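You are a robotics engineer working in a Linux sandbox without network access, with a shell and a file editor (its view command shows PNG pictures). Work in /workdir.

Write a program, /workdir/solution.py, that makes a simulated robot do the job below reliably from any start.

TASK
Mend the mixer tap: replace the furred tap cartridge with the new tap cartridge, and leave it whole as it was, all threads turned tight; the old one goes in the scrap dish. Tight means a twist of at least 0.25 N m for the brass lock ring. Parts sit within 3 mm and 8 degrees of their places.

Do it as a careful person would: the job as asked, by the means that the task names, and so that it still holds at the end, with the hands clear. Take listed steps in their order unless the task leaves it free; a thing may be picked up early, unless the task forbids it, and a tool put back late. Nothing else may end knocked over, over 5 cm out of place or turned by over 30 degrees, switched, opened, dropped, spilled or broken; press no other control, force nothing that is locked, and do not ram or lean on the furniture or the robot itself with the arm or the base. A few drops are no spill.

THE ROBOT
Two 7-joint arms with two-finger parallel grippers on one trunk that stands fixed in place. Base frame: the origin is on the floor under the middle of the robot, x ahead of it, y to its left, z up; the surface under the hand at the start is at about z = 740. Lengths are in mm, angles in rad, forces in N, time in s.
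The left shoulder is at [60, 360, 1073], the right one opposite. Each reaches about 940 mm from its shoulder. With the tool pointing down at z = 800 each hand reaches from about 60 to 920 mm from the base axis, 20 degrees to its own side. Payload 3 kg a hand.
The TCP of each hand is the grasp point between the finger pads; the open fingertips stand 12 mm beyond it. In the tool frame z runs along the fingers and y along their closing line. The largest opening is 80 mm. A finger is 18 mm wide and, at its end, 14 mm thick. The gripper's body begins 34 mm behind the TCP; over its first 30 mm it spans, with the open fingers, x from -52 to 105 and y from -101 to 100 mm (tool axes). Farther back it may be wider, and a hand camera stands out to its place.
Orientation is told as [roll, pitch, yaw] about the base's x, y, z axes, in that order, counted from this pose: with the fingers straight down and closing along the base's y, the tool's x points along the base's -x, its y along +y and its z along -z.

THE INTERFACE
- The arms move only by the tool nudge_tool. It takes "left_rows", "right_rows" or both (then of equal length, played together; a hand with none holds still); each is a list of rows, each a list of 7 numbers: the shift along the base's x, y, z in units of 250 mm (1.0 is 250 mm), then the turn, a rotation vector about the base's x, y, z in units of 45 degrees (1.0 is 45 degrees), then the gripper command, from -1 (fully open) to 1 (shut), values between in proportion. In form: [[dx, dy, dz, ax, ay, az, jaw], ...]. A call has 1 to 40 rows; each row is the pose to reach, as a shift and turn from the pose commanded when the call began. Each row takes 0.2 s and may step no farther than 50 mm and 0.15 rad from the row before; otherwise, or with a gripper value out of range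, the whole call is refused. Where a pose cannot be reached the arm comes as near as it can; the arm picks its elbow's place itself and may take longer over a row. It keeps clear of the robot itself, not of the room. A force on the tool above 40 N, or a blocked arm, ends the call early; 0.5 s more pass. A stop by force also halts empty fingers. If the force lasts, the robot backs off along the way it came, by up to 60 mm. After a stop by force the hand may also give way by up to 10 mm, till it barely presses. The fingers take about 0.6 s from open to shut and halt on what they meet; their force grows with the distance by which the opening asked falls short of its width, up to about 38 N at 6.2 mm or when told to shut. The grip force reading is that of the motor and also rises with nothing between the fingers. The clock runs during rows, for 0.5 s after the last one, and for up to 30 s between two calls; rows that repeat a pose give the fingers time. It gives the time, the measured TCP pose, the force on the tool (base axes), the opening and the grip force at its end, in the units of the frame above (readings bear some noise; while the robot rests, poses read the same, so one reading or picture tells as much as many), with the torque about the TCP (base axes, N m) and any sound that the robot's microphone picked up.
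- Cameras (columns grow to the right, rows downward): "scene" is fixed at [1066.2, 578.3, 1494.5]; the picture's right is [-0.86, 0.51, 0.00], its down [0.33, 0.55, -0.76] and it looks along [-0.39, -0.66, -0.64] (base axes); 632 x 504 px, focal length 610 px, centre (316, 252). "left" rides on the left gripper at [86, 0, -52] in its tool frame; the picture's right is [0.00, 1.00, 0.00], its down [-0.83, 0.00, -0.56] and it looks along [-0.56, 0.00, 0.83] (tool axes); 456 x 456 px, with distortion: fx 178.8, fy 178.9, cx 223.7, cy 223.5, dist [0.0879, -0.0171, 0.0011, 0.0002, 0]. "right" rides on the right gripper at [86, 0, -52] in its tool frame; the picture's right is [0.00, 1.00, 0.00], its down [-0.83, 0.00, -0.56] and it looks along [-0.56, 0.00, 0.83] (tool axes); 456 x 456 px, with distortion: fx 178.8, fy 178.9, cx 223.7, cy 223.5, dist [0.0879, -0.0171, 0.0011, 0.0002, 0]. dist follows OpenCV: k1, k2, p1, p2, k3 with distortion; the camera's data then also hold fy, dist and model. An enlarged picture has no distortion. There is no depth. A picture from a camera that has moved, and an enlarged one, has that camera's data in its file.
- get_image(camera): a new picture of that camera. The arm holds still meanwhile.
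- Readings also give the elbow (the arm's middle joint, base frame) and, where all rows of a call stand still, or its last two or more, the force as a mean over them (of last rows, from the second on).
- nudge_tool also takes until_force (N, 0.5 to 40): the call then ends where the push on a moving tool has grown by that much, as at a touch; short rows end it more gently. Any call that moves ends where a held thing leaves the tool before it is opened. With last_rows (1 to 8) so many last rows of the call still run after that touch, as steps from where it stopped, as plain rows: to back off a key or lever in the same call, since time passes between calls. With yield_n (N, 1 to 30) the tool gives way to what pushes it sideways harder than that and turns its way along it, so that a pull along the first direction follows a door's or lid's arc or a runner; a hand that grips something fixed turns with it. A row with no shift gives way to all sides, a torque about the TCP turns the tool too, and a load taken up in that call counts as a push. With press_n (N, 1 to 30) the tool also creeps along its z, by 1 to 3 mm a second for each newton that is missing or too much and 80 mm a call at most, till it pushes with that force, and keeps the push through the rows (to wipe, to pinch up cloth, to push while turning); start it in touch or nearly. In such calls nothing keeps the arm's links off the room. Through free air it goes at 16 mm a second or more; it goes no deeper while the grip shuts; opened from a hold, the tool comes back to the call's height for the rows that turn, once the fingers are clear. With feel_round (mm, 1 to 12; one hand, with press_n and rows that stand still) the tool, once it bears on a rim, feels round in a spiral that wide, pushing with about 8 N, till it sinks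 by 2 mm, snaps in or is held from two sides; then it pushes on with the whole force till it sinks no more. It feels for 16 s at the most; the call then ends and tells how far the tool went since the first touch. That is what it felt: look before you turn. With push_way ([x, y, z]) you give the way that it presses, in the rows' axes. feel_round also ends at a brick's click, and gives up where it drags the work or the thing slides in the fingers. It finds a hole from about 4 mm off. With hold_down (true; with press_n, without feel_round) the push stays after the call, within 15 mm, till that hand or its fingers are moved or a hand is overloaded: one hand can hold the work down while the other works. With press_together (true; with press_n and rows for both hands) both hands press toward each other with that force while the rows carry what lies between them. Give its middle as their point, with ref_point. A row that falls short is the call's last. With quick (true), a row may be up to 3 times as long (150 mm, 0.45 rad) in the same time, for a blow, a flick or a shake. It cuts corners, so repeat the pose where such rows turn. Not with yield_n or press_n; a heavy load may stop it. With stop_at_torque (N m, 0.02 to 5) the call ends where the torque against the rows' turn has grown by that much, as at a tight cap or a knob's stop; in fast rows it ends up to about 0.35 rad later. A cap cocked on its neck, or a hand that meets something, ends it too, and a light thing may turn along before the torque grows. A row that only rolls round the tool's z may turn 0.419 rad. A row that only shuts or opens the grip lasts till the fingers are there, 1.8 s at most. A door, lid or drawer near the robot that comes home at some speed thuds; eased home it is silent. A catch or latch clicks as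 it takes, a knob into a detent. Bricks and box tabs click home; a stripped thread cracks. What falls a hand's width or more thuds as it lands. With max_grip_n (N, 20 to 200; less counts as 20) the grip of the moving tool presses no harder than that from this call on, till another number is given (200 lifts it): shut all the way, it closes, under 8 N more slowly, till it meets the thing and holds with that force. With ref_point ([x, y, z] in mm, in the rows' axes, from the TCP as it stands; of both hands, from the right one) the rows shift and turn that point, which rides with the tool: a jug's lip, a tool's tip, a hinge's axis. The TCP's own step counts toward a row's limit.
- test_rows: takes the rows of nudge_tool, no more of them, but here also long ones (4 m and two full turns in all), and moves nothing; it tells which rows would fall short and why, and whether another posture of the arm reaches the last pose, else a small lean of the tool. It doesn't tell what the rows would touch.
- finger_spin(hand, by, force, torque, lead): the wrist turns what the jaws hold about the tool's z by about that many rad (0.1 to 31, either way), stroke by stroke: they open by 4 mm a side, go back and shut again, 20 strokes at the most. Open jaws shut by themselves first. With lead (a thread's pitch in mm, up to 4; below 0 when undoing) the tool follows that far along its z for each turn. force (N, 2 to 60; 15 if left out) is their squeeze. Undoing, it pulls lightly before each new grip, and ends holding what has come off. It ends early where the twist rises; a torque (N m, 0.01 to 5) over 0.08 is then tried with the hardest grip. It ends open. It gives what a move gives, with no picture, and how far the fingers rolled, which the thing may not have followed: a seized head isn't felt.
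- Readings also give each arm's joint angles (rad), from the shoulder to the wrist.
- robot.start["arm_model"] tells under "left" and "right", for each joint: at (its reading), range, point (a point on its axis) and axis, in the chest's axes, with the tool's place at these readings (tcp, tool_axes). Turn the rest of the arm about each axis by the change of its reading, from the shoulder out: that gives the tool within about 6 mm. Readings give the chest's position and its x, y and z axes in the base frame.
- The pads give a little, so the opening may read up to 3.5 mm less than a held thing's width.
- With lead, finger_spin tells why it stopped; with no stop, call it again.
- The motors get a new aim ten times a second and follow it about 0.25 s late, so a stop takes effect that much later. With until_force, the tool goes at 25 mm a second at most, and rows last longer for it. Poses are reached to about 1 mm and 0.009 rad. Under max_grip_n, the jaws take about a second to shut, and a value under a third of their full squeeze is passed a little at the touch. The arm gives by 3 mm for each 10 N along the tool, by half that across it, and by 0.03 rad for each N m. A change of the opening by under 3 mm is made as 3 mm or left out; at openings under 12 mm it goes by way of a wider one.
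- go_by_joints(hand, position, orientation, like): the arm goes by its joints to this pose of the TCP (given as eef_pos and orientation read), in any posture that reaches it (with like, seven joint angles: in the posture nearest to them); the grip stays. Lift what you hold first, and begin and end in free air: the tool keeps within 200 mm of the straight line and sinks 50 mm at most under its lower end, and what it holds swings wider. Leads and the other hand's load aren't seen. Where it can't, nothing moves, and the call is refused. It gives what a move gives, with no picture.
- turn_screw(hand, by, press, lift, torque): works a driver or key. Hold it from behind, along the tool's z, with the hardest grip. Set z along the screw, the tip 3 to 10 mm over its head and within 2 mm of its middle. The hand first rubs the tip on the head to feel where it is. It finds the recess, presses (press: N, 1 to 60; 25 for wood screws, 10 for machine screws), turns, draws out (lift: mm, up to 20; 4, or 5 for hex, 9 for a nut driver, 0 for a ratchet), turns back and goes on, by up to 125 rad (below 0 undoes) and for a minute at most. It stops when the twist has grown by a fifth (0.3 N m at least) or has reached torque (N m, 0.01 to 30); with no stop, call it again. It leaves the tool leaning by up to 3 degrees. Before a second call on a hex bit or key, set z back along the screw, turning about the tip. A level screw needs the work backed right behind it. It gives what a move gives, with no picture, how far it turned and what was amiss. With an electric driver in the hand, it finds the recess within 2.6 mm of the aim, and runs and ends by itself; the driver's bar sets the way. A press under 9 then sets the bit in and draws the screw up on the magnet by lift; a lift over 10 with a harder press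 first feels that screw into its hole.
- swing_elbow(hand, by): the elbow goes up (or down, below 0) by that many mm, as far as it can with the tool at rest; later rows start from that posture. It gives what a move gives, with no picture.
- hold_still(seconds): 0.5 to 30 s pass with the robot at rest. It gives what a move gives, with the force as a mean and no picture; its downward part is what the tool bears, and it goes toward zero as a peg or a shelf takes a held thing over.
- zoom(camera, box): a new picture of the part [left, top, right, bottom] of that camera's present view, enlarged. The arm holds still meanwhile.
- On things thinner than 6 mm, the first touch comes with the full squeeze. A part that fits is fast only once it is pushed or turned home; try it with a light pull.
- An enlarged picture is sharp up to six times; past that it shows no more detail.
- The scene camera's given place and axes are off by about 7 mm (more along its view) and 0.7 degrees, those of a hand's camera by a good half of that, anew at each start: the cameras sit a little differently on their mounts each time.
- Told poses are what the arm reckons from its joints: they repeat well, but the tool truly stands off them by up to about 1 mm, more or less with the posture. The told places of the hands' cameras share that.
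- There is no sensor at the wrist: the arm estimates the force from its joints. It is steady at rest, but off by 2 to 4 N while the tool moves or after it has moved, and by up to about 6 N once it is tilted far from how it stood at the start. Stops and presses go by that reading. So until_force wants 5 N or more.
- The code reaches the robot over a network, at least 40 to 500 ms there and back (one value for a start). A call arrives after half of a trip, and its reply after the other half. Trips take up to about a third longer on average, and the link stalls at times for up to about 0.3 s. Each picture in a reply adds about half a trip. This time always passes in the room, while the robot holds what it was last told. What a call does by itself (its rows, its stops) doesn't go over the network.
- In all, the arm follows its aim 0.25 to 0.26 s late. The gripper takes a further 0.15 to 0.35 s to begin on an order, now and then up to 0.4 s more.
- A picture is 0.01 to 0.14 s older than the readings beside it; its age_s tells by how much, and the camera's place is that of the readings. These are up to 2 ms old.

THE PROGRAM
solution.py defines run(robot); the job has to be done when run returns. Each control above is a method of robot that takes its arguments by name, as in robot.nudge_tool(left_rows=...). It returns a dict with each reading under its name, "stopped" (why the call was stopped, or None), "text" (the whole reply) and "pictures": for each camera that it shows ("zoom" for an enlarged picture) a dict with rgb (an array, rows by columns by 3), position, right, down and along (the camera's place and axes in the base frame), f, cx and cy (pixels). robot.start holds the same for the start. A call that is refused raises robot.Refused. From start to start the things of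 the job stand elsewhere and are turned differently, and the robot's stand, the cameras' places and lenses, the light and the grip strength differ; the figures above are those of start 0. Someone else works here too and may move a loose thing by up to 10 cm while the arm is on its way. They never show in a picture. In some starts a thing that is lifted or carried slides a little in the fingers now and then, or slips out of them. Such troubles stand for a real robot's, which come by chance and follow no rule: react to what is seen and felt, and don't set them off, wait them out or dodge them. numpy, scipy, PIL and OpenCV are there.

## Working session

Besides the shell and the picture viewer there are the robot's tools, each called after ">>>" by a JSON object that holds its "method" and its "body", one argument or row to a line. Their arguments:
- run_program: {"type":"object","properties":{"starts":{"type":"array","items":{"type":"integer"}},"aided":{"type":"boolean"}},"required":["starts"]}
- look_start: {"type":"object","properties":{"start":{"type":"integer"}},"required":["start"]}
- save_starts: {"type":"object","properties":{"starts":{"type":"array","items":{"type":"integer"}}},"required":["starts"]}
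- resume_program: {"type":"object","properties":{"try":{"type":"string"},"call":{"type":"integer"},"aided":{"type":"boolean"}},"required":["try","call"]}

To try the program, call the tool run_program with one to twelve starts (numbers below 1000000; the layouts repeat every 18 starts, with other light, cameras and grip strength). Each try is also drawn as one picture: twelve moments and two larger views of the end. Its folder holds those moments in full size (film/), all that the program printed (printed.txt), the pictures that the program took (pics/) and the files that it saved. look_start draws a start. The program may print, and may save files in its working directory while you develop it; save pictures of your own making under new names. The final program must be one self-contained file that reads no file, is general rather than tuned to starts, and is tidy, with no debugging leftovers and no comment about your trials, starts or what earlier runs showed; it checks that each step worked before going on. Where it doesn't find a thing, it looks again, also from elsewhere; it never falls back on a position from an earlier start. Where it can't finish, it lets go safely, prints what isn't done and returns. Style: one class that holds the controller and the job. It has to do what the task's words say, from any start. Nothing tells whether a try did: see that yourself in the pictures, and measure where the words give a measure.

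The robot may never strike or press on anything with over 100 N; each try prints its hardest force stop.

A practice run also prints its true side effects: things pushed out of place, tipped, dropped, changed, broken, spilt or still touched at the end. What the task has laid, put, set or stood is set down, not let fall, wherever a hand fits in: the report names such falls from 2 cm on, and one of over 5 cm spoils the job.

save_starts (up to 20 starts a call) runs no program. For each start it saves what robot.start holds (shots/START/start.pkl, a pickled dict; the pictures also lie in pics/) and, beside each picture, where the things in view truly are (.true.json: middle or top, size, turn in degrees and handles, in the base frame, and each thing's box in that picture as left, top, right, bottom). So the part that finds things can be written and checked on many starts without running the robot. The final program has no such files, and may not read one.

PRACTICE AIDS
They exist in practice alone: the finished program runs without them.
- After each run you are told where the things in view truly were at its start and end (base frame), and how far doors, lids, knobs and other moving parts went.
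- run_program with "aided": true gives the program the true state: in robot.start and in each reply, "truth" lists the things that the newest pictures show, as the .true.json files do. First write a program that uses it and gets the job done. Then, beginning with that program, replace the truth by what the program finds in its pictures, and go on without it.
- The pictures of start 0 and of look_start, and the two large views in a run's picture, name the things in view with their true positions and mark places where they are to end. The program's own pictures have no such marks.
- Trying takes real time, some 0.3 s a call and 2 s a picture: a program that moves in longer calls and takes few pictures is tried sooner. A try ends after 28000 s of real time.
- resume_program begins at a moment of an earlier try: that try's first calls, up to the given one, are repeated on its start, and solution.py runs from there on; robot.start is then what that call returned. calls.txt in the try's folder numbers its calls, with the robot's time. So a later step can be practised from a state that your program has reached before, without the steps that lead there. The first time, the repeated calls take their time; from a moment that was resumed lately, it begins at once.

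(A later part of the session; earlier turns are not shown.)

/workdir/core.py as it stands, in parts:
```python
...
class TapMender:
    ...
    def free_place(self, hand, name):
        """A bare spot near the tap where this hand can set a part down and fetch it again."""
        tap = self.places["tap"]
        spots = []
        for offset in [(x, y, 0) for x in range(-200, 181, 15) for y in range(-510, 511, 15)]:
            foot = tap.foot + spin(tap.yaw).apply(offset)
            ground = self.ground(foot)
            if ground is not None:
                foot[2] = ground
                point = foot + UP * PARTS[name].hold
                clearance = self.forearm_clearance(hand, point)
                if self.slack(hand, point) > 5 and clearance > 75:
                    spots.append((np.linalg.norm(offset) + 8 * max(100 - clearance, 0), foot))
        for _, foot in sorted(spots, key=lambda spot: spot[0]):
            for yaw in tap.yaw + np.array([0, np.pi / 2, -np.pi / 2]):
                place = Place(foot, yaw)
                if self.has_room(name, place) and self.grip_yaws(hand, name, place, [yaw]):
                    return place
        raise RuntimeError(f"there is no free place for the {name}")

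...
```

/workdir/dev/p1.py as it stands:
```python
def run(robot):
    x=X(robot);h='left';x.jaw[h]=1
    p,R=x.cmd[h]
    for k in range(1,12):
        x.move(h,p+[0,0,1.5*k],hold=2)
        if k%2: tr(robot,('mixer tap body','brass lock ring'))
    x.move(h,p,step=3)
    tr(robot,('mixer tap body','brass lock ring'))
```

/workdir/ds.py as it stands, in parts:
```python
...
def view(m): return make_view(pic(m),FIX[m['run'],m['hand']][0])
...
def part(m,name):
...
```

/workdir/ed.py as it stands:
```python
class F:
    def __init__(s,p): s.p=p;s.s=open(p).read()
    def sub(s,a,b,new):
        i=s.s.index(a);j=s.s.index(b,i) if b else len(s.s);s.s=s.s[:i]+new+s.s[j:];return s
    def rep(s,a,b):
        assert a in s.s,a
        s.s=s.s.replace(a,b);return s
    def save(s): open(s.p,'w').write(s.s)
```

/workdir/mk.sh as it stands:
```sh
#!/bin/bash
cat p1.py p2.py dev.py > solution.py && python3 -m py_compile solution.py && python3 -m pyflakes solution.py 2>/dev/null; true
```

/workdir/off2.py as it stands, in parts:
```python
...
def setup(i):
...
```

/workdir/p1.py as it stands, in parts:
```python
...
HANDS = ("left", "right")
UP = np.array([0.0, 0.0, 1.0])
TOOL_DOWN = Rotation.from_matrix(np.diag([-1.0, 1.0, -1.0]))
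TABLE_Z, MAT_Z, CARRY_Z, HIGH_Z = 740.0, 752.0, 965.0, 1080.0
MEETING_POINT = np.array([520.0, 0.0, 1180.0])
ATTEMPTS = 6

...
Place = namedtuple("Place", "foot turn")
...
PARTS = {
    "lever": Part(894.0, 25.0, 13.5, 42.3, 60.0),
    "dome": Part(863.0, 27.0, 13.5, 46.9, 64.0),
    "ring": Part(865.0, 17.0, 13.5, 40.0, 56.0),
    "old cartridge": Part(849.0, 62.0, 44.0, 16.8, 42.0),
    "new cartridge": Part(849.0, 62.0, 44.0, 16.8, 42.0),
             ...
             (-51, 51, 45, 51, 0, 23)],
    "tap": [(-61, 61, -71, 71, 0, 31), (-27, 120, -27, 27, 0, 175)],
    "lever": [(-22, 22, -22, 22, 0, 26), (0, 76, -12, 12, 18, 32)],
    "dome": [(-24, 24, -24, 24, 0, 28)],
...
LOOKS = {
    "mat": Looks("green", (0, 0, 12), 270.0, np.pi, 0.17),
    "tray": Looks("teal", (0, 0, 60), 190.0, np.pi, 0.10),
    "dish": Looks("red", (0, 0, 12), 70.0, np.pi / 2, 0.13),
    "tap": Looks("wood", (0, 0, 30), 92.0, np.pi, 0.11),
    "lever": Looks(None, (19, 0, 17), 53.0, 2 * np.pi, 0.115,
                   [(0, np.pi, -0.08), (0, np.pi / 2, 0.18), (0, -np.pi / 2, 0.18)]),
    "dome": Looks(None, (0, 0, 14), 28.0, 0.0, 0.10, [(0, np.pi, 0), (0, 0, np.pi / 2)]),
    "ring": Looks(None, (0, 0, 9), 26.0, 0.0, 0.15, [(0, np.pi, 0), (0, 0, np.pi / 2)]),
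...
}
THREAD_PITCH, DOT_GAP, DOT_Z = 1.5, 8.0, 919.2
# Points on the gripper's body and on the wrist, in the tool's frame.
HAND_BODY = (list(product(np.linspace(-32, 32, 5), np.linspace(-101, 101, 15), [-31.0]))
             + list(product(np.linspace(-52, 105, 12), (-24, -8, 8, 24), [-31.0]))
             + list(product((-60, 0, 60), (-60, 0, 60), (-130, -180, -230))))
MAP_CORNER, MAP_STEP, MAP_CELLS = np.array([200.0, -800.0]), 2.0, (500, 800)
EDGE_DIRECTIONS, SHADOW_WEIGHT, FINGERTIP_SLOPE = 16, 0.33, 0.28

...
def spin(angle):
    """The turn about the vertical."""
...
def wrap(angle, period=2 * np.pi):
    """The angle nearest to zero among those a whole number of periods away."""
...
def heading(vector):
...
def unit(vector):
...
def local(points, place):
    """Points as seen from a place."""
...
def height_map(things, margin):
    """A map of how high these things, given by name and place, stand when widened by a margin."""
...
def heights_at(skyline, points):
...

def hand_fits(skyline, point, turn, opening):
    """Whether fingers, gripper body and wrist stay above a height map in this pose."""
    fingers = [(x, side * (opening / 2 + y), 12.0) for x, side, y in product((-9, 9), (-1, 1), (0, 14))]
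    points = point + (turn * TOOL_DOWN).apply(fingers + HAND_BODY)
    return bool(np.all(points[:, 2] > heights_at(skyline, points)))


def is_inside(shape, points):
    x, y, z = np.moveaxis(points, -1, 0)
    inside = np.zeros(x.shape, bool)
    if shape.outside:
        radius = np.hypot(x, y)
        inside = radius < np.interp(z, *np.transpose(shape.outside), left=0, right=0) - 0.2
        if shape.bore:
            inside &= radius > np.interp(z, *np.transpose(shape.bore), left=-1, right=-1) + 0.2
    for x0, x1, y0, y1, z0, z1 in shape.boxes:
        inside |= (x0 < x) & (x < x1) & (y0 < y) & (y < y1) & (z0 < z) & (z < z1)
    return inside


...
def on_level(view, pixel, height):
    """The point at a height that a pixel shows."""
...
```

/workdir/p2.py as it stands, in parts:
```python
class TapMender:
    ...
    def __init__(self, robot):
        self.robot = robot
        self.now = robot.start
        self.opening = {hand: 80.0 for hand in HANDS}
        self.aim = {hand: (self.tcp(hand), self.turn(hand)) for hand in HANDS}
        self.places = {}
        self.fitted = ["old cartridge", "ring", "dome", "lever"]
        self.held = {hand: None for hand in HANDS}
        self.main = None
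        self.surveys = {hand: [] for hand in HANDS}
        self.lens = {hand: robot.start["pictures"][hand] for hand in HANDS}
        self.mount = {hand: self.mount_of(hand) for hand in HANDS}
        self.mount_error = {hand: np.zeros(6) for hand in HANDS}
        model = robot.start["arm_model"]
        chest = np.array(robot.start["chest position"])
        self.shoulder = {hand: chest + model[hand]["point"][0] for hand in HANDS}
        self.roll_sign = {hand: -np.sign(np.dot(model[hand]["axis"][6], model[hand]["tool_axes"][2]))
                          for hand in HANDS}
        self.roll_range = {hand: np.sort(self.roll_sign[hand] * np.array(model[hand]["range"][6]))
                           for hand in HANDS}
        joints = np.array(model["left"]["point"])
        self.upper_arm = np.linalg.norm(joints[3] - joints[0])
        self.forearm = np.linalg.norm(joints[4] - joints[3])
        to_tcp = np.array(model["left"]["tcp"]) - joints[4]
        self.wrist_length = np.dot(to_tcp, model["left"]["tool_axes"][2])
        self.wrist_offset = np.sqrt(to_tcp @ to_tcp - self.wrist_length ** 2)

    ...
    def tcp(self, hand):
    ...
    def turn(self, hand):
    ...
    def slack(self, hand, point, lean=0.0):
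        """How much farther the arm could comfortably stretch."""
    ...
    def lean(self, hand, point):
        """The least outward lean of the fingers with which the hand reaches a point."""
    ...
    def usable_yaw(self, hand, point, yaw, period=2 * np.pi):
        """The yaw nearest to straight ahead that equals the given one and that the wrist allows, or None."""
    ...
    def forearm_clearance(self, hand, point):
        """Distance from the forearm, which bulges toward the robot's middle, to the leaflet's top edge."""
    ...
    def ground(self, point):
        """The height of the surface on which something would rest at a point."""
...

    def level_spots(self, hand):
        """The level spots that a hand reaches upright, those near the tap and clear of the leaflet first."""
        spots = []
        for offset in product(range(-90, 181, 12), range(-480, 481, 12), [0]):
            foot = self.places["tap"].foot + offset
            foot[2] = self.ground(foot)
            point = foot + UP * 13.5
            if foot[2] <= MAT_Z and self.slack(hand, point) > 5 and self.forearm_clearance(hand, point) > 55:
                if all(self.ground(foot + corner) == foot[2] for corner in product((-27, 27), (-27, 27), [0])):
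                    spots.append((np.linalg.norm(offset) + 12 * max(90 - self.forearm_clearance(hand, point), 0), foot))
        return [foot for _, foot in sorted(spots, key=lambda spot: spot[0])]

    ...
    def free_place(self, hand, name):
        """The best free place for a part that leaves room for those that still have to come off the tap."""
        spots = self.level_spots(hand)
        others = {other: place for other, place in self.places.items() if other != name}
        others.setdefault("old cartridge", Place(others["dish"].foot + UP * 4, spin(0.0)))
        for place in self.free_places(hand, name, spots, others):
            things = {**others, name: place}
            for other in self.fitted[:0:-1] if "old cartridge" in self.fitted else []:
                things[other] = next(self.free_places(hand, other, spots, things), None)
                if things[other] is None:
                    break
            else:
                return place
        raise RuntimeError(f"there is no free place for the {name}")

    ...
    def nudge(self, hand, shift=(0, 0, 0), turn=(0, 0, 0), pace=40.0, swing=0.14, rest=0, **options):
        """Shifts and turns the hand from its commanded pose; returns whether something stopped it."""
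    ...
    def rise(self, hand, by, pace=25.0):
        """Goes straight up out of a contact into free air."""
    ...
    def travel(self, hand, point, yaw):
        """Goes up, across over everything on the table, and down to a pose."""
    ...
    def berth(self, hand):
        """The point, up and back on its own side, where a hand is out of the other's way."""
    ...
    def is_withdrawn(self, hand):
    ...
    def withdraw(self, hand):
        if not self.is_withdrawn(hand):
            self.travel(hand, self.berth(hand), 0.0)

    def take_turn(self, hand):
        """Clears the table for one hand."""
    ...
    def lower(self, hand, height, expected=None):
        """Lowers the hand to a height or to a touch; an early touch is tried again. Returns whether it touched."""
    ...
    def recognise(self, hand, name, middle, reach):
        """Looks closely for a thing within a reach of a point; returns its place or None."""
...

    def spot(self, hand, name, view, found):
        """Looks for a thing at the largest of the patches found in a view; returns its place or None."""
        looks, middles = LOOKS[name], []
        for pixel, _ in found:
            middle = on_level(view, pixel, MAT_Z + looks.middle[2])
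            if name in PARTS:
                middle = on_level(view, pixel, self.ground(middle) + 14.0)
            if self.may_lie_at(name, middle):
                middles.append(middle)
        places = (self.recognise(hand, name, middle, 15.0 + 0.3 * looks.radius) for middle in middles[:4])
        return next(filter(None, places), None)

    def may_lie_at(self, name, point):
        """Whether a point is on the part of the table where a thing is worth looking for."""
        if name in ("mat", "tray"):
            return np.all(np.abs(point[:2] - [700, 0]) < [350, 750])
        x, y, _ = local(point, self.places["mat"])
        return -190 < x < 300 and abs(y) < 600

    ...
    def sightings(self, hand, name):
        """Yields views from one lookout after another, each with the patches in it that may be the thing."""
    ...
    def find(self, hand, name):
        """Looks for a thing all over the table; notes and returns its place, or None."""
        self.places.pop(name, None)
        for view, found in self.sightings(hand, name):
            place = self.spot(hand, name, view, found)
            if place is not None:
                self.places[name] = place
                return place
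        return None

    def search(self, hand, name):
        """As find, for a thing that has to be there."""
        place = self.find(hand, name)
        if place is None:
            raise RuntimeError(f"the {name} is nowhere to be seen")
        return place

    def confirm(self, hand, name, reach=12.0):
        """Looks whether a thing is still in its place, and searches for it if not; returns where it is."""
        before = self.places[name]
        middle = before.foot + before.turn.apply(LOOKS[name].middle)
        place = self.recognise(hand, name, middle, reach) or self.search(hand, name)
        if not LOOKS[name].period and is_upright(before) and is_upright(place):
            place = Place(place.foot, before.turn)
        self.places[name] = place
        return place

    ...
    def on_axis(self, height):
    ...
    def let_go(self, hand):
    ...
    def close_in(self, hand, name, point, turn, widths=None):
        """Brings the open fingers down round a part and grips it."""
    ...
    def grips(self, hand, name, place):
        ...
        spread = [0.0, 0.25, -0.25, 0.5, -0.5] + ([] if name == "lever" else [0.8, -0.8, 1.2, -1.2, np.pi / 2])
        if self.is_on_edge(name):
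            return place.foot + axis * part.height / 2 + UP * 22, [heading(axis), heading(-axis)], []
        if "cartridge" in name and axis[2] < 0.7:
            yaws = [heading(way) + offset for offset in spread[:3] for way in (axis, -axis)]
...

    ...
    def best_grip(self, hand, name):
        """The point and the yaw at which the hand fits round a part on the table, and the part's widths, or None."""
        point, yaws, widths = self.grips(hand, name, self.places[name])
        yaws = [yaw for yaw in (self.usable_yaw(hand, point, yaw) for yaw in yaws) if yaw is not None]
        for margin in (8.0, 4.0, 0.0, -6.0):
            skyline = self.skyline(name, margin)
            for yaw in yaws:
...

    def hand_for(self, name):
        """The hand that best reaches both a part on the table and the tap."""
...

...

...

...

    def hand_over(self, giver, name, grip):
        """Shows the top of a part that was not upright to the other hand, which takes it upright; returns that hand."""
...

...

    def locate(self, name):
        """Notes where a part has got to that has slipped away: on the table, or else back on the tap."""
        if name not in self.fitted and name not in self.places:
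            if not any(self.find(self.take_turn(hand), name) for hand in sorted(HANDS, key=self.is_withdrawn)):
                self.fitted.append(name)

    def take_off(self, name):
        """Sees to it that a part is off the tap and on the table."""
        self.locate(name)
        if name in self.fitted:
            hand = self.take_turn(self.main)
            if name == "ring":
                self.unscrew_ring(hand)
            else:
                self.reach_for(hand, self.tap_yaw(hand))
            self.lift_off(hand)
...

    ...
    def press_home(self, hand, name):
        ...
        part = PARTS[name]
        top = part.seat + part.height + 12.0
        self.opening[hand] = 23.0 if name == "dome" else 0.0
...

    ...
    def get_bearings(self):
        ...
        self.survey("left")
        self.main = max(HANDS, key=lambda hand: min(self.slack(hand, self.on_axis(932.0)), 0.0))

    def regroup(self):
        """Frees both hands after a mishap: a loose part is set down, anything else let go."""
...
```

```bash
cd /workdir && cp p1.py p1_v3.py && cp p2.py p2_v3.py && python3 - <<'EOF'
from ed import F
a=F('p1.py')
a.rep('ATTEMPTS = 6','ATTEMPTS = 8')
a.rep('''    "tap": [(-61, 61, -71, 71, 0, 31), (-27, 120, -27, 27, 0, 175)],
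''','''    "tap": [(-61, 61, -71, 71, 0, 31), (-24, 24, -24, 24, 0, 160), (0, 116, -14, 14, 0, 123)],
    "elbow room": [(-27, 120, -27, 27, 0, 175)],
''')
a.rep('''0.0, 0.10, [(0, np.pi, 0), (0, 0, np.pi / 2)]),''','''0.0, 0.10, [(0, np.pi, 0)]),''')
a.rep('16, 0.33, 0.28','16, 0.33, 0.24')
a.sub('def hand_fits','def is_inside','''def hand_fits(skyline, path, turn, opening):
    """Whether fingers, gripper body and wrist stay above a height map at a point, or all along a row of points."""
    fingers = [(x, side * (opening / 2 + y), FINGERTIP) for x, side, y in product((-9, 9), (-1, 1), (0, 14))]
    points = path[..., None, :] + (turn * TOOL_DOWN).apply(fingers + HAND_BODY)
    return bool(np.all(points[..., 2] > heights_at(skyline, points)))


''')
a.rep('THREAD_PITCH, DOT_GAP, DOT_Z = 1.5, 8.0, 919.2','THREAD_PITCH, DOT_GAP, DOT_Z, FINGERTIP = 1.5, 8.0, 919.2, 12.0')
a.save()
b=F('p2.py')
b.rep('''        self.surveys = {hand: [] for hand in HANDS}
''','''        self.surveys = {hand: [] for hand in HANDS}
        self.strays = []
''')
b.rep('''    def level_spots(self, hand):''','''    def is_level(self, point):
        """Whether the mat or the table offers a flat patch for a part round a point."""
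        heights = {self.ground(point + corner) for corner in product((-27, 27), (-27, 27), [0])}
        return heights in ({TABLE_Z}, {MAT_Z})

    def level_spots(self, hand):''')
b.sub('''            if foot[2] <= MAT_Z and self.slack''','''        return [foot for _, foot in sorted(spots''','''            clearance = self.forearm_clearance(hand, point)
            if self.slack(hand, point) > 5 and clearance > 55 and self.is_level(foot):
                spots.append((np.linalg.norm(offset) + 12 * max(90 - clearance, 0), foot))
''')
b.rep('''        others.setdefault("old cartridge", Place(others["dish"].foot + UP * 4, spin(0.0)))
''','''        others.setdefault("old cartridge", Place(others["dish"].foot + UP * 4, spin(0.0)))
        others["elbow room"] = others["tap"]
''')
b.rep('''        if not self.is_withdrawn(hand):
            self.travel(hand, self.berth(hand), 0.0)
''','''        """Takes a hand to its berth, and untwists the upper arm there if it has wound itself up."""
        if not self.is_withdrawn(hand):
            self.travel(hand, self.berth(hand), 0.0)
            if abs(self.now[hand + "_joint angles"][2]) > 0.5:
                self.now = self.robot.go_by_joints(hand=hand, position=self.now[hand + "_eef_pos"],
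                                                   orientation=self.now[hand + "_orientation"],
                                                   like=self.robot.start[hand + "_joint angles"])
                self.aim[hand] = (self.tcp(hand), self.turn(hand))
''')
b.sub('    def spot(self','    def may_lie_at','''    def clues(self, name, view, found):
        """Where on the table the patches found in a view may show a thing, as (area in square mm, middle)."""
        clues = []
        for pixel, area in found:
            middle = on_level(view, pixel, MAT_Z + LOOKS[name].middle[2])
            if name in PARTS:
                middle = on_level(view, pixel, self.ground(middle) + 14.0)
            if self.may_lie_at(name, middle):
                clues.append((area * ((middle - view.eye) @ view.axes[:, 2] / view.f) ** 2, middle))
        return clues

''')
b.sub('''        for view, found in self.sightings(hand, name):''','''    def search(''','''        for view, found in self.sightings(hand, name):
            for area, middle in self.clues(name, view, found)[:4]:
                place = self.recognise(hand, name, middle, 15.0 + 0.3 * LOOKS[name].radius)
                if place is not None:
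                    self.places[name] = place
                    return place
                self.strays.append((area, middle))
        return None

''')
b.rep('''        before = self.places[name]
        middle = before.foot + before.turn.apply(LOOKS[name].middle)
        place = self.recognise(hand, name, middle, reach) or self.search(hand, name)
''','''        before = self.places[name]
        place = self.recognise(hand, name, self.middle(name), reach) or self.search(hand, name)
''')
b.rep('''    def confirm(self''','''    def middle(self, name):
        return self.places[name].foot + self.places[name].turn.apply(LOOKS[name].middle)

    def confirm(self''')
b.rep('''        if self.is_on_edge(name):
            return place.foot + axis * part.height / 2 + UP * 22, [heading(axis), heading(-axis)], []
''','')
b.rep('''        yaws = [yaw for yaw in (self.usable_yaw(hand, point, yaw) for yaw in yaws) if yaw is not None]
        for margin in (8.0, 4.0, 0.0, -6.0):
''','''        yaws = [yaw for yaw in (self.usable_yaw(hand, point, yaw) for yaw in yaws) if yaw is not None]
        for margin in () if self.is_on_edge(name) else (8.0, 4.0, 0.0):
''')
b.sub('    def hand_for(','    def hand_over(','''    def ease(self, hand, point):
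        """How well a hand gets to a point: zero if it neither overstretches nor comes near the leaflet, else less."""
        return 3 * min(self.slack(hand, point), 0) + 10 * min(self.forearm_clearance(hand, point) - 55, 0)

    def hand_for(self, name):
        """The hand that best reaches both a part on the table and the tap."""
        point = self.places[name].foot + UP * PARTS[name].hold
        return max(HANDS, key=lambda hand: (
            self.best_grip(hand, name) is not None,
            self.ease(hand, point) + min(self.slack(hand, self.on_axis(932.0)), 0), self.slack(hand, point)))

    def pushes(self, middle, headings, height):
        """Yields the pushes at a height that bring a part into the open, as (merit, hand, start, stroke, yaw)."""
        near, wide, floor = height_map(self.places, 2.0), height_map(self.places, 40.0), self.ground(middle)
        for angle, length, aside in product(headings, (40, 75, 110, 145), (0, 6, -6, 12, -12)):
            start, goal = middle + spin(angle).apply([[-48, aside, 0], [length, aside, 0]])
            start[2] = max(floor + height, self.ground(start) + 4) + FINGERTIP
            stroke = spin(angle).apply([length + 18, 0, 0])
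            is_open = self.is_level(goal) and heights_at(wide, goal) <= self.ground(goal) + 1
            is_barred = np.any(heights_at(near, np.linspace(start + unit(stroke) * 68, goal, 12)) > floor + 1)
            if is_barred or not is_open or start[2] > floor + height + FINGERTIP + 12:
                continue
            for yaw in np.arange(-np.pi, np.pi, np.pi / 8):
                if hand_fits(near, np.linspace(start, start + stroke, 12), spin(yaw), 0.0):
                    awry = abs(wrap(yaw - angle, np.pi / 2))
                    for hand in HANDS:
                        if self.usable_yaw(hand, middle, yaw) is not None:
                            ease = min(self.ease(hand, point) for point in (start, goal))
                            yield (ease - length - 8 * abs(aside) - 100 * awry - 10 * abs(yaw), hand, start, stroke,
                                   self.usable_yaw(hand, middle, yaw))

    def shove(self, middle, axis=None):
        """Pushes a part that cannot be gripped into the open; one that stands like a wheel on an axis is toppled."""
        choices = [([heading(way)], 28.0) for way in ([] if axis is None else [-axis, axis])]
        for headings, height in choices + [(np.arange(-np.pi, np.pi, np.pi / 8), 4.0)]:
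            push = max(self.pushes(middle, headings, height), key=lambda push: push[0], default=None)
            if push is not None:
                _, hand, start, stroke, yaw = push
                self.opening[self.take_turn(hand)] = 0.0
                self.travel(hand, start + UP * 50, yaw)
                self.lower(hand, start[2])
                self.nudge(hand, stroke, pace=4.0, until_force=12.0)
                self.nudge(hand, unit(stroke) * -6)
                self.rise(hand, 80)
                self.let_go(hand)
                return

    def approach(self, hand, name):
        """Goes over a part on the table till a look from there bears out its place; returns the grip for it."""
        self.opening[hand] = PARTS[name].opening
        for looks in range(5):
            grip = self.best_grip(hand, name)
            if grip is None:
                raise RuntimeError(f"the {name} cannot be gripped as it lies")
            point, yaw, _ = grip
            is_close = looks > 0 and np.linalg.norm(point + UP * 58 - self.tcp(hand)) < 8.0
            self.travel(hand, point + UP * 58, yaw)
            if is_close:
                return grip
            self.confirm(hand, name)
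        raise RuntimeError(f"the {name} cannot be made out as it lies")

    def pick_up(self, hand, name):
        """Lifts a part off the table and returns its place in the frame of the hand; if that fails, shoves it."""
        try:
            point, yaw, widths = self.approach(hand, name)
            self.close_in(hand, name, point, self.lean(hand, point + UP * 22) * spin(yaw), widths)
        except RuntimeError:
            if name in self.places:
                middle, is_on_edge = self.middle(name), self.is_on_edge(name)
                axis = self.places.pop(name).turn.apply(UP)
                self.regroup()
                self.shove(middle, axis if is_on_edge else None)
            raise
        place, frame = self.places.pop(name), Place(self.tcp(hand), self.turn(hand))
        self.rise(hand, 40, pace=15.0)
        return Place(local(place.foot, frame), frame.turn.inv() * place.turn)

''')
b.sub('    def locate(','    def take_off(','''    def locate(self, name):
        """Notes where a part has got to that has slipped away: on the table, or else back on the tap."""
        if name in self.fitted or name in self.places:
            return
        for _ in range(3):
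            self.strays = []
            if any(self.find(self.take_turn(hand), name) for hand in sorted(HANDS, key=self.is_withdrawn)):
                return
            area, largest = max(self.strays, key=lambda stray: stray[0], default=(0.0, None))
            if area < 400.0:
                break
            self.shove(np.mean([middle for _, middle in self.strays if np.linalg.norm(middle - largest) < 30], axis=0))
        self.fitted.append(name)

''')
b.rep('top = part.seat + part.height + 12.0','top = part.seat + part.height + FINGERTIP')
b.rep('''        self.main = max(HANDS, key=lambda hand: min(self.slack(hand, self.on_axis(932.0)), 0.0))
''','''        self.main = max(HANDS, key=lambda hand: (min(self.slack(hand, self.on_axis(932.0)), 0.0),
                                                 np.linalg.norm(self.shoulder[hand] - self.places["dish"].foot)))
''')
b.save()
EOF
./mk.sh; grep -n "go_by_joints" runs/02*/calls.txt | head -3; awk 'length>120' p1.py p2.py
```

```text
(no output)
```

```bash
cd /workdir && sed -i 's/"elbow room"/"working room"/' p1.py p2.py && cat > off5.py <<'EOF'
from off2 import *
for i in (2,4,0):
    m,d=setup(i);m.places['old cartridge']=Place(m.places['dish'].foot+UP*4,spin(0));del m.places['new cartridge']
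    for o in [(-25,93),(11,97),(45,87),(-54,-237),(166,159),(2,-95),(-70,-95),(-82,0),(85,40),(-9,-52),(40,50),(-48,247),(-7,177)]:
        t=time.time();p=np.r_[d+o,766.];P=list(m.pushes(p,np.arange(-np.pi,np.pi,np.pi/8),4.0))
        if P:
            b=max(P,key=lambda x:x[0]);print(i,o,len(P),round(b[0]),b[1],(b[2]-np.r_[d,0]).round(),b[3].round(),round(b[4],2),round(time.time()-t,1))
        else: print(i,o,'none',round(time.time()-t,1))
EOF
python3 off5.py
```

```text
2 (-25, 93) none 0.1
2 (11, 97) none 0.1
2 (45, 87) none 0.1
2 (-54, -237) 406 -40 right [ -54. -189.  768.] [  0. -58.   0.] 0.0 0.3
2 (166, 159) 4254 -44 left [210. 177. 768.] [-54. -22.   0.] 0.39 1.4
2 (2, -95) 21 -126 right [-46. -95. 768.] [128.   0.   0.] 1.57 0.2
2 (-70, -95) 12 -336 right [-99. -55. 768.] [ 22. -54.   0.] 3.14 0.2
2 (-82, 0) none 0.1
2 (85, 40) none 0.1
2 (-9, -52) none 0.2
2 (40, 50) none 0.2
2 (-48, 247) 12 -563 left [  0. 247. 756.] [-128.   -0.    0.] -1.57 0.2
2 (-7, 177) none 0.1
4 (-25, 93) none 0.1
4 (11, 97) none 0.1
4 (45, 87) none 0.1
4 (-54, -237) 402 -40 right [ -54. -189.  768.] [  0. -58.   0.] 0.0 0.3
4 (166, 159) 4254 -489 left [184. 203. 768.] [-36. -86.   0.] -0.39 1.4
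4 (2, -95) 21 -191 right [-47. -88. 768.] [ 54. -22.   0.] 1.57 0.2
4 (-70, -95) 10 -475 right [-99. -55. 768.] [ 22. -54.   0.] 3.14 0.2
4 (-82, 0) none 0.1
4 (85, 40) none 0.1
4 (-9, -52) none 0.2
4 (40, 50) none 0.2
4 (-48, 247) 4 -630 left [  0. 253. 756.] [-128.   -0.    0.] -1.57 0.2
4 (-7, 177) none 0.1
0 (-25, 93) none 0.1
0 (11, 97) none 0.1
0 (45, 87) none 0.1
0 (-54, -237) 543 -40 right [ -54. -189.  768.] [  0. -58.   0.] 0.0 0.3
0 (166, 159) 4272 -696 left [179. 206. 768.] [-22. -54.   0.] -0.39 1.4
0 (2, -95) 20 -614 right [-47. -88. 768.] [ 54. -22.   0.] 1.57 0.2
0 (-70, -95) 8 -555 right [-99. -55. 768.] [ 22. -54.   0.] 3.14 0.2
0 (-82, 0) none 0.1
0 (85, 40) none 0.1
0 (-9, -52) none 0.2
0 (40, 50) none 0.2
0 (-48, 247) none 0.2
0 (-7, 177) none 0.1
```

```bash
cd /workdir && python3 - <<'EOF'
from ed import F
b=F('p2.py')
b.rep('''        choices = [([heading(way)], 28.0) for way in ([] if axis is None else [-axis, axis])]
        for headings, height in choices + [(np.arange(-np.pi, np.pi, np.pi / 8), 4.0)]:
''','''        choices = [([heading(way)], 28.0) for way in ([] if axis is None else [-axis, axis])]
        for headings, height in choices + [(COMPASS, 4.0), (COMPASS, 26.0)]:
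''')
b.rep("for yaw in np.arange(-np.pi, np.pi, np.pi / 8):","for yaw in COMPASS:")
b.save()
a=F('p1.py')
a.rep('TOOL_DOWN = ','COMPASS = np.arange(-np.pi, np.pi, np.pi / 8)\nTOOL_DOWN = ')
a.save()
EOF
sed -i 's/np.arange(-np.pi,np.pi,np.pi\/8),4.0))/COMPASS,4.0)) or list(m.pushes(p,COMPASS,26.0))/; s/for i in (2,4,0)/for i in (2,0)/' off5.py; python3 off5.py
```

```text
2 (-25, 93) none 0.2
2 (11, 97) 32 -126 left [-37.  97. 790.] [128.   0.   0.] -1.57 0.3
2 (45, 87) 10 -91 left [ -3.  87. 790.] [93.  0.  0.] -1.57 0.3
2 (-54, -237) 406 -40 right [ -54. -189.  768.] [  0. -58.   0.] 0.0 0.3
2 (166, 159) 4254 -44 left [210. 177. 768.] [-54. -22.   0.] 0.39 1.4
2 (2, -95) 21 -126 right [-46. -95. 768.] [128.   0.   0.] 1.57 0.2
2 (-70, -95) 12 -336 right [-99. -55. 768.] [ 22. -54.   0.] 3.14 0.2
2 (-82, 0) none 0.2
2 (85, 40) none 0.3
2 (-9, -52) none 0.4
2 (40, 50) none 0.3
2 (-48, 247) 12 -563 left [  0. 247. 756.] [-128.   -0.    0.] -1.57 0.2
2 (-7, 177) none 0.2
0 (-25, 93) none 0.2
0 (11, 97) 35 -643 left [-38.  90. 790.] [86. 36.  0.] -1.18 0.3
0 (45, 87) 10 -657 left [ -3.  87. 790.] [93.  0.  0.] -1.57 0.3
0 (-54, -237) 543 -40 right [ -54. -189.  768.] [  0. -58.   0.] 0.0 0.3
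0 (166, 159) 4272 -696 left [179. 206. 768.] [-22. -54.   0.] -0.39 1.4
0 (2, -95) 20 -614 right [-47. -88. 768.] [ 54. -22.   0.] 1.57 0.2
0 (-70, -95) 8 -555 right [-99. -55. 768.] [ 22. -54.   0.] 3.14 0.2
0 (-82, 0) none 0.2
0 (85, 40) none 0.3
0 (-9, -52) none 0.4
0 (40, 50) none 0.3
0 (-48, 247) 10 -213 left [  1. 240. 778.] [-54.  22.   0.] -1.96 0.5
0 (-7, 177) none 0.2
```

```bash
cd /workdir && ./mk.sh && grep -n "^DROPS" solution.py
```

```text
1407:DROPS={}
```

>>> {"method": "run_program", "body": {
  "starts": [302,303,308,310,314,317,322,305],
  "aided": true
}}

```text
start 302: the program ran to its end; ended at 543 s after 290 calls; force stops 0; side effects: none; picture: runs/030_start302/film.png
truly, at the start (base frame, mm): new tap cartridge middle [653.0, -169.0, 783.0], turned -85.0 degrees; chrome dome middle [724.0, -60.0, 877.0], turned 90.0 degrees; tap lever middle [751.0, -60.0, 910.0], turned 90.0 degrees; mixer scrap top [689.0, 105.0, 756.0], turned 90.0 degrees; mixer tap leaflet middle [492.0, -85.0, 873.0], turned 87.0 degrees; teal t-shirt middle [643.0, -528.0, 776.0], its own corners (two of the hem, then the upper outer ends) [[639.0, -449.0, 745.0], [647.0, -521.0, 745.0], [545.0, -577.0, 745.0], [720.0, -473.0, 745.0]], the middle of its top edge [620.0, -612.0, 749.0], 21% lying open; scrap dish middle [689.0, 105.0, 763.0], turned 90.0 degrees; ironing tray middle [634.0, -525.0, 755.0], turned 180.0 degrees; mixer tap body middle [751.0, -60.0, 813.0], turned 90.0 degrees
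truly, at the end (base frame, mm): new tap cartridge middle [722.0, -61.0, 880.0], turned 90.0 degrees; chrome dome middle [722.0, -61.0, 877.0], turned 90.0 degrees; tap lever middle [749.0, -62.0, 910.0], turned 89.0 degrees; furred tap cartridge middle [690.0, 105.0, 787.0], turned 90.0 degrees; mixer scrap top [689.0, 105.0, 756.0], turned 90.0 degrees; teal t-shirt middle [643.0, -528.0, 776.0], its own corners (two of the hem, then the upper outer ends) [[639.0, -449.0, 745.0], [647.0, -521.0, 745.0], [545.0, -577.0, 745.0], [720.0, -473.0, 745.0]], the middle of its top edge [620.0, -612.0, 749.0], 21% lying open; ironing tray middle [634.0, -525.0, 755.0], turned 180.0 degrees
turned 2.04 | spin 0.995 False | turned 18.07 | spin 0.017 True | dome pressed 0.3 True | lever pressed 0.9 True | The tap is mended.
time 542.9 calls 290

start 303: the program ran to its end; ended at 565 s after 277 calls; force stops 0; side effects: none; picture: runs/030_start303/film.png
truly, at the start (base frame, mm): new tap cartridge middle [524.0, -205.0, 783.0], turned 44.0 degrees; chrome dome middle [624.0, -10.0, 877.0], turned 90.0 degrees; tap lever middle [651.0, -10.0, 910.0], turned 90.0 degrees; mixer scrap top [589.0, 155.0, 756.0], turned 90.0 degrees; scrap dish middle [589.0, 155.0, 763.0], turned 90.0 degrees; teal t-shirt middle [543.0, -478.0, 776.0], its own corners (two of the hem, then the upper outer ends) [[539.0, -399.0, 745.0], [547.0, -471.0, 745.0], [445.0, -527.0, 745.0], [620.0, -423.0, 745.0]], the middle of its top edge [520.0, -562.0, 749.0], 21% lying open; mixer tap leaflet middle [394.0, -10.0, 873.0], turned 90.0 degrees; mixer tap body middle [651.0, -10.0, 813.0], turned 90.0 degrees
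truly, at the end (base frame, mm): chrome dome middle [621.0, -10.0, 877.0], turned 93.0 degrees; tap lever middle [648.0, -9.0, 910.0], turned 92.0 degrees; furred tap cartridge middle [589.0, 155.0, 787.0], turned 90.0 degrees; mixer scrap top [589.0, 155.0, 756.0], turned 90.0 degrees; teal t-shirt middle [543.0, -478.0, 776.0], its own corners (two of the hem, then the upper outer ends) [[539.0, -399.0, 745.0], [547.0, -471.0, 745.0], [445.0, -527.0, 745.0], [620.0, -423.0, 745.0]], the middle of its top edge [520.0, -562.0, 749.0], 21% lying open; ironing tray middle [534.0, -475.0, 755.0], turned 180.0 degrees
turned 4.48 | spin 0.995 False | turned 17.97 | spin 0.017 True | dome pressed 0.4 True | lever pressed 1.1 True | The tap is mended.
time 564.5 calls 277

start 308: the program ran to its end; ended at 521 s after 305 calls; force stops 0; side effects: none; picture: runs/030_start308/film.png
truly, at the start (base frame, mm): new tap cartridge middle [629.0, -156.0, 783.0], turned -60.0 degrees; chrome dome middle [624.0, 40.0, 877.0], turned 90.0 degrees; tap lever middle [651.0, 40.0, 910.0], turned 90.0 degrees; mixer scrap top [589.0, 205.0, 756.0], turned 90.0 degrees; scrap dish middle [589.0, 205.0, 763.0], turned 90.0 degrees; mixer tap body middle [652.0, 40.0, 813.0], turned 90.0 degrees; mixer tap leaflet middle [390.0, 24.0, 873.0], turned 88.0 degrees; tap mending board middle [659.0, 40.0, 746.0], turned 90.0 degrees; teal t-shirt middle [543.0, -428.0, 776.0], its own corners (two of the hem, then the upper outer ends) [[539.0, -349.0, 745.0], [547.0, -421.0, 745.0], [445.0, -477.0, 745.0], [620.0, -373.0, 745.0]], the middle of its top edge [520.0, -512.0, 749.0], 21% lying open; ironing tray middle [534.0, -425.0, 755.0], turned 180.0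 degrees
truly, at the end (base frame, mm): new tap cartridge middle [622.0, 38.0, 880.0], turned -89.0 degrees; chrome dome middle [623.0, 38.0, 877.0], turned 90.0 degrees; tap lever middle [649.0, 38.0, 910.0], turned 90.0 degrees; furred tap cartridge middle [588.0, 205.0, 787.0], turned 90.0 degrees; mixer scrap top [589.0, 205.0, 756.0], turned 90.0 degrees; teal t-shirt middle [543.0, -428.0, 776.0], its own corners (two of the hem, then the upper outer ends) [[539.0, -349.0, 745.0], [547.0, -421.0, 745.0], [445.0, -477.0, 745.0], [620.0, -373.0, 745.0]], the middle of its top edge [520.0, -512.0, 749.0], 21% lying open; ironing tray middle [534.0, -425.0, 755.0], turned 180.0 degrees
turned 18.92 | spin 0.017 True | dome pressed 0.4 True | lever pressed 0.7 True | The tap is mended.
time 520.7 calls 305

start 310: the program ran to its end; ended at 508 s after 293 calls; force stops 0; side effects: none; picture: runs/030_start310/film.png
truly, at the start (base frame, mm): new tap cartridge middle [675.0, -164.0, 783.0], turned 1.0 degrees; chrome dome middle [724.0, 40.0, 877.0], turned 90.0 degrees; tap lever middle [751.0, 40.0, 910.0], turned 90.0 degrees; mixer scrap top [689.0, 205.0, 756.0], turned 90.0 degrees; mixer tap leaflet middle [494.0, 40.0, 873.0], turned 90.0 degrees; scrap dish middle [689.0, 205.0, 763.0], turned 90.0 degrees
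truly, at the end (base frame, mm): new tap cartridge middle [723.0, 41.0, 880.0], turned 89.0 degrees; chrome dome middle [724.0, 41.0, 877.0], turned 83.0 degrees; tap lever middle [750.0, 40.0, 910.0], turned 89.0 degrees; furred tap cartridge middle [689.0, 205.0, 787.0], turned 90.0 degrees; mixer scrap top [689.0, 205.0, 756.0], turned 90.0 degrees; teal t-shirt middle [643.0, -428.0, 776.0], its own corners (two of the hem, then the upper outer ends) [[639.0, -349.0, 745.0], [647.0, -421.0, 745.0], [545.0, -477.0, 745.0], [720.0, -373.0, 745.0]], the middle of its top edge [620.0, -512.0, 749.0], 21% lying open; ironing tray middle [634.0, -425.0, 755.0], turned 180.0 degrees
turned 18.99 | spin 0.227 True | dome pressed 0.4 True | lever pressed 0.6 True | The tap is mended.
time 507.5 calls 293

start 314: the program ran to its end; ended at 508 s after 283 calls; force stops 0; side effects: none; picture: runs/030_start314/film.png
truly, at the start (base frame, mm): new tap cartridge middle [708.0, -177.0, 783.0], turned -102.0 degrees; chrome dome middle [624.0, -60.0, 877.0], turned 90.0 degrees; tap lever middle [651.0, -60.0, 910.0], turned 90.0 degrees; mixer scrap top [589.0, 105.0, 756.0], turned 90.0 degrees; mixer tap body middle [651.0, -60.0, 813.0], turned 90.0 degrees; teal t-shirt middle [543.0, -528.0, 776.0], its own corners (two of the hem, then the upper outer ends) [[539.0, -449.0, 745.0], [547.0, -521.0, 745.0], [445.0, -577.0, 745.0], [620.0, -473.0, 745.0]], the middle of its top edge [520.0, -612.0, 749.0], 21% lying open; mixer tap leaflet middle [402.0, -99.0, 873.0], turned 89.0 degrees; scrap dish middle [589.0, 105.0, 763.0], turned 90.0 degrees; ironing tray middle [534.0, -525.0, 755.0], turned 180.0 degrees; tap mending board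 middle [659.0, -60.0, 746.0], turned 90.0 degrees
truly, at the end (base frame, mm): new tap cartridge middle [624.0, -59.0, 880.0], turned -90.0 degrees; chrome dome middle [623.0, -59.0, 877.0], turned 90.0 degrees; tap lever middle [650.0, -59.0, 910.0], turned 90.0 degrees; furred tap cartridge middle [589.0, 106.0, 787.0], turned 90.0 degrees; mixer scrap top [589.0, 105.0, 756.0], turned 90.0 degrees; teal t-shirt middle [543.0, -528.0, 776.0], its own corners (two of the hem, then the upper outer ends) [[539.0, -449.0, 745.0], [547.0, -521.0, 745.0], [445.0, -577.0, 745.0], [620.0, -473.0, 745.0]], the middle of its top edge [520.0, -612.0, 749.0], 21% lying open; ironing tray middle [534.0, -525.0, 755.0], turned 180.0 degrees
turned 19.14 | spin 0.0 True | dome pressed 0.7 True | lever pressed 1.1 True | The tap is mended.
time 507.9 calls 283

start 317: the program ran to its end; ended at 701 s after 413 calls; force stops 0; side effects: none; picture: runs/030_start317/film.png
truly, at the start (base frame, mm): new tap cartridge middle [688.0, -101.0, 783.0], turned 18.0 degrees; chrome dome middle [674.0, 90.0, 877.0], turned 90.0 degrees; tap lever middle [701.0, 90.0, 910.0], turned 90.0 degrees; mixer scrap top [639.0, 255.0, 756.0], turned 90.0 degrees; teal t-shirt middle [593.0, -378.0, 776.0], its own corners (two of the hem, then the upper outer ends) [[589.0, -299.0, 745.0], [597.0, -371.0, 745.0], [495.0, -427.0, 745.0], [670.0, -323.0, 745.0]], the middle of its top edge [570.0, -462.0, 749.0], 21% lying open; ironing tray middle [584.0, -375.0, 755.0], turned 180.0 degrees; mixer tap leaflet middle [456.0, 86.0, 873.0], turned 90.0 degrees; scrap dish middle [639.0, 255.0, 763.0], turned 90.0 degrees; mixer tap body middle [702.0, 90.0,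 813.0], turned 90.0 degrees
truly, at the end (base frame, mm): new tap cartridge middle [673.0, 90.0, 880.0], turned 90.0 degrees; chrome dome middle [673.0, 90.0, 877.0], turned 101.0 degrees; tap lever middle [699.0, 90.0, 910.0], turned 91.0 degrees; furred tap cartridge middle [639.0, 255.0, 787.0], turned 91.0 degrees; mixer scrap top [639.0, 255.0, 756.0], turned 90.0 degrees; teal t-shirt middle [593.0, -378.0, 776.0], its own corners (two of the hem, then the upper outer ends) [[589.0, -299.0, 745.0], [597.0, -371.0, 745.0], [495.0, -427.0, 745.0], [670.0, -323.0, 745.0]], the middle of its top edge [570.0, -462.0, 749.0], 21% lying open; ironing tray middle [584.0, -375.0, 755.0], turned 180.0 degrees; scrap dish middle [639.0, 255.0, 763.0], turned 90.0 degrees
turned 18.99 | spin 0.0 True | !! 244 fit/put_on/over_tap/over_block/travel/go/move heard: thud | !! 244 fit/put_on/over_tap/over_block/travel/go/move stopped in row 1 (right hand): the held thing left the tool; the comma | Mishap: the dome slipped out of the fingers 244 | Mishap: the dome cannot be made out as it lies 306 | dome pressed 0.7 True | lever pressed 0.7 True | The tap is mended.
time 701.3 calls 413

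start 322: the program ran to its end; ended at 499 s after 308 calls; force stops 0; side effects: none; picture: runs/030_start322/film.png
truly, at the start (base frame, mm): new tap cartridge middle [608.0, -194.0, 752.0], turned 166.0 degrees; chrome dome middle [674.0, 90.0, 877.0], turned 90.0 degrees; tap lever middle [701.0, 90.0, 910.0], turned 90.0 degrees; mixer scrap top [639.0, 255.0, 756.0], turned 90.0 degrees; teal t-shirt middle [593.0, -378.0, 776.0], its own corners (two of the hem, then the upper outer ends) [[589.0, -299.0, 745.0], [597.0, -371.0, 745.0], [495.0, -427.0, 745.0], [670.0, -323.0, 745.0]], the middle of its top edge [570.0, -462.0, 749.0], 21% lying open; ironing tray middle [584.0, -375.0, 755.0], turned 180.0 degrees; mixer tap leaflet middle [442.0, 52.0, 873.0], turned 87.0 degrees; scrap dish middle [639.0, 255.0, 763.0], turned 90.0 degrees; mixer tap body middle [702.0, 90.0, 813.0], turned 90.0 degrees
truly, at the end (base frame, mm): new tap cartridge middle [671.0, 89.0, 880.0], turned 89.0 degrees; chrome dome middle [671.0, 90.0, 877.0], turned 90.0 degrees; tap lever middle [698.0, 90.0, 910.0], turned 90.0 degrees; furred tap cartridge middle [639.0, 255.0, 787.0], turned 90.0 degrees; mixer scrap top [639.0, 255.0, 756.0], turned 90.0 degrees; teal t-shirt middle [593.0, -378.0, 776.0], its own corners (two of the hem, then the upper outer ends) [[589.0, -299.0, 745.0], [597.0, -371.0, 745.0], [495.0, -427.0, 745.0], [670.0, -323.0, 745.0]], the middle of its top edge [570.0, -462.0, 749.0], 21% lying open; ironing tray middle [584.0, -375.0, 755.0], turned 180.0 degrees; scrap dish middle [639.0, 255.0, 763.0], turned 90.0 degrees
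turned 19.0 | spin 0.017 True | dome pressed 0.3 True | lever pressed 0.7 True | The tap is mended.
time 499.0 calls 308

start 305: the program ran to its end; ended at 469 s after 282 calls; force stops 0; side effects: none; picture: runs/030_start305/film.png
truly, at the start (base frame, mm): new tap cartridge middle [787.0, -139.0, 783.0], turned 71.0 degrees; chrome dome middle [774.0, 40.0, 877.0], turned 90.0 degrees; tap lever middle [801.0, 40.0, 910.0], turned 90.0 degrees; mixer scrap top [739.0, 205.0, 756.0], turned 90.0 degrees; mixer tap leaflet middle [539.0, 25.0, 873.0], turned 92.0 degrees
truly, at the end (base frame, mm): new tap cartridge middle [774.0, 40.0, 880.0], turned 90.0 degrees; chrome dome middle [774.0, 40.0, 877.0], turned 89.0 degrees; tap lever middle [801.0, 39.0, 910.0], turned 88.0 degrees; furred tap cartridge middle [739.0, 206.0, 787.0], turned 82.0 degrees; mixer scrap top [739.0, 205.0, 756.0], turned 90.0 degrees; teal t-shirt middle [693.0, -428.0, 776.0], its own corners (two of the hem, then the upper outer ends) [[689.0, -349.0, 745.0], [697.0, -421.0, 745.0], [595.0, -477.0, 745.0], [770.0, -373.0, 745.0]], the middle of its top edge [670.0, -512.0, 749.0], 21% lying open; ironing tray middle [684.0, -425.0, 755.0], turned 180.0 degrees
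turned 5.8 | spin 0.995 False | turned 18.63 | spin 0.017 True | dome pressed 1.4 True | 265 NOTE hand lever 0.14 slide 3.0 tilt 2.9 true 4.5 tilt 4 | lever pressed 1.8 True | The tap is mended.
time 469.3 calls 282
```

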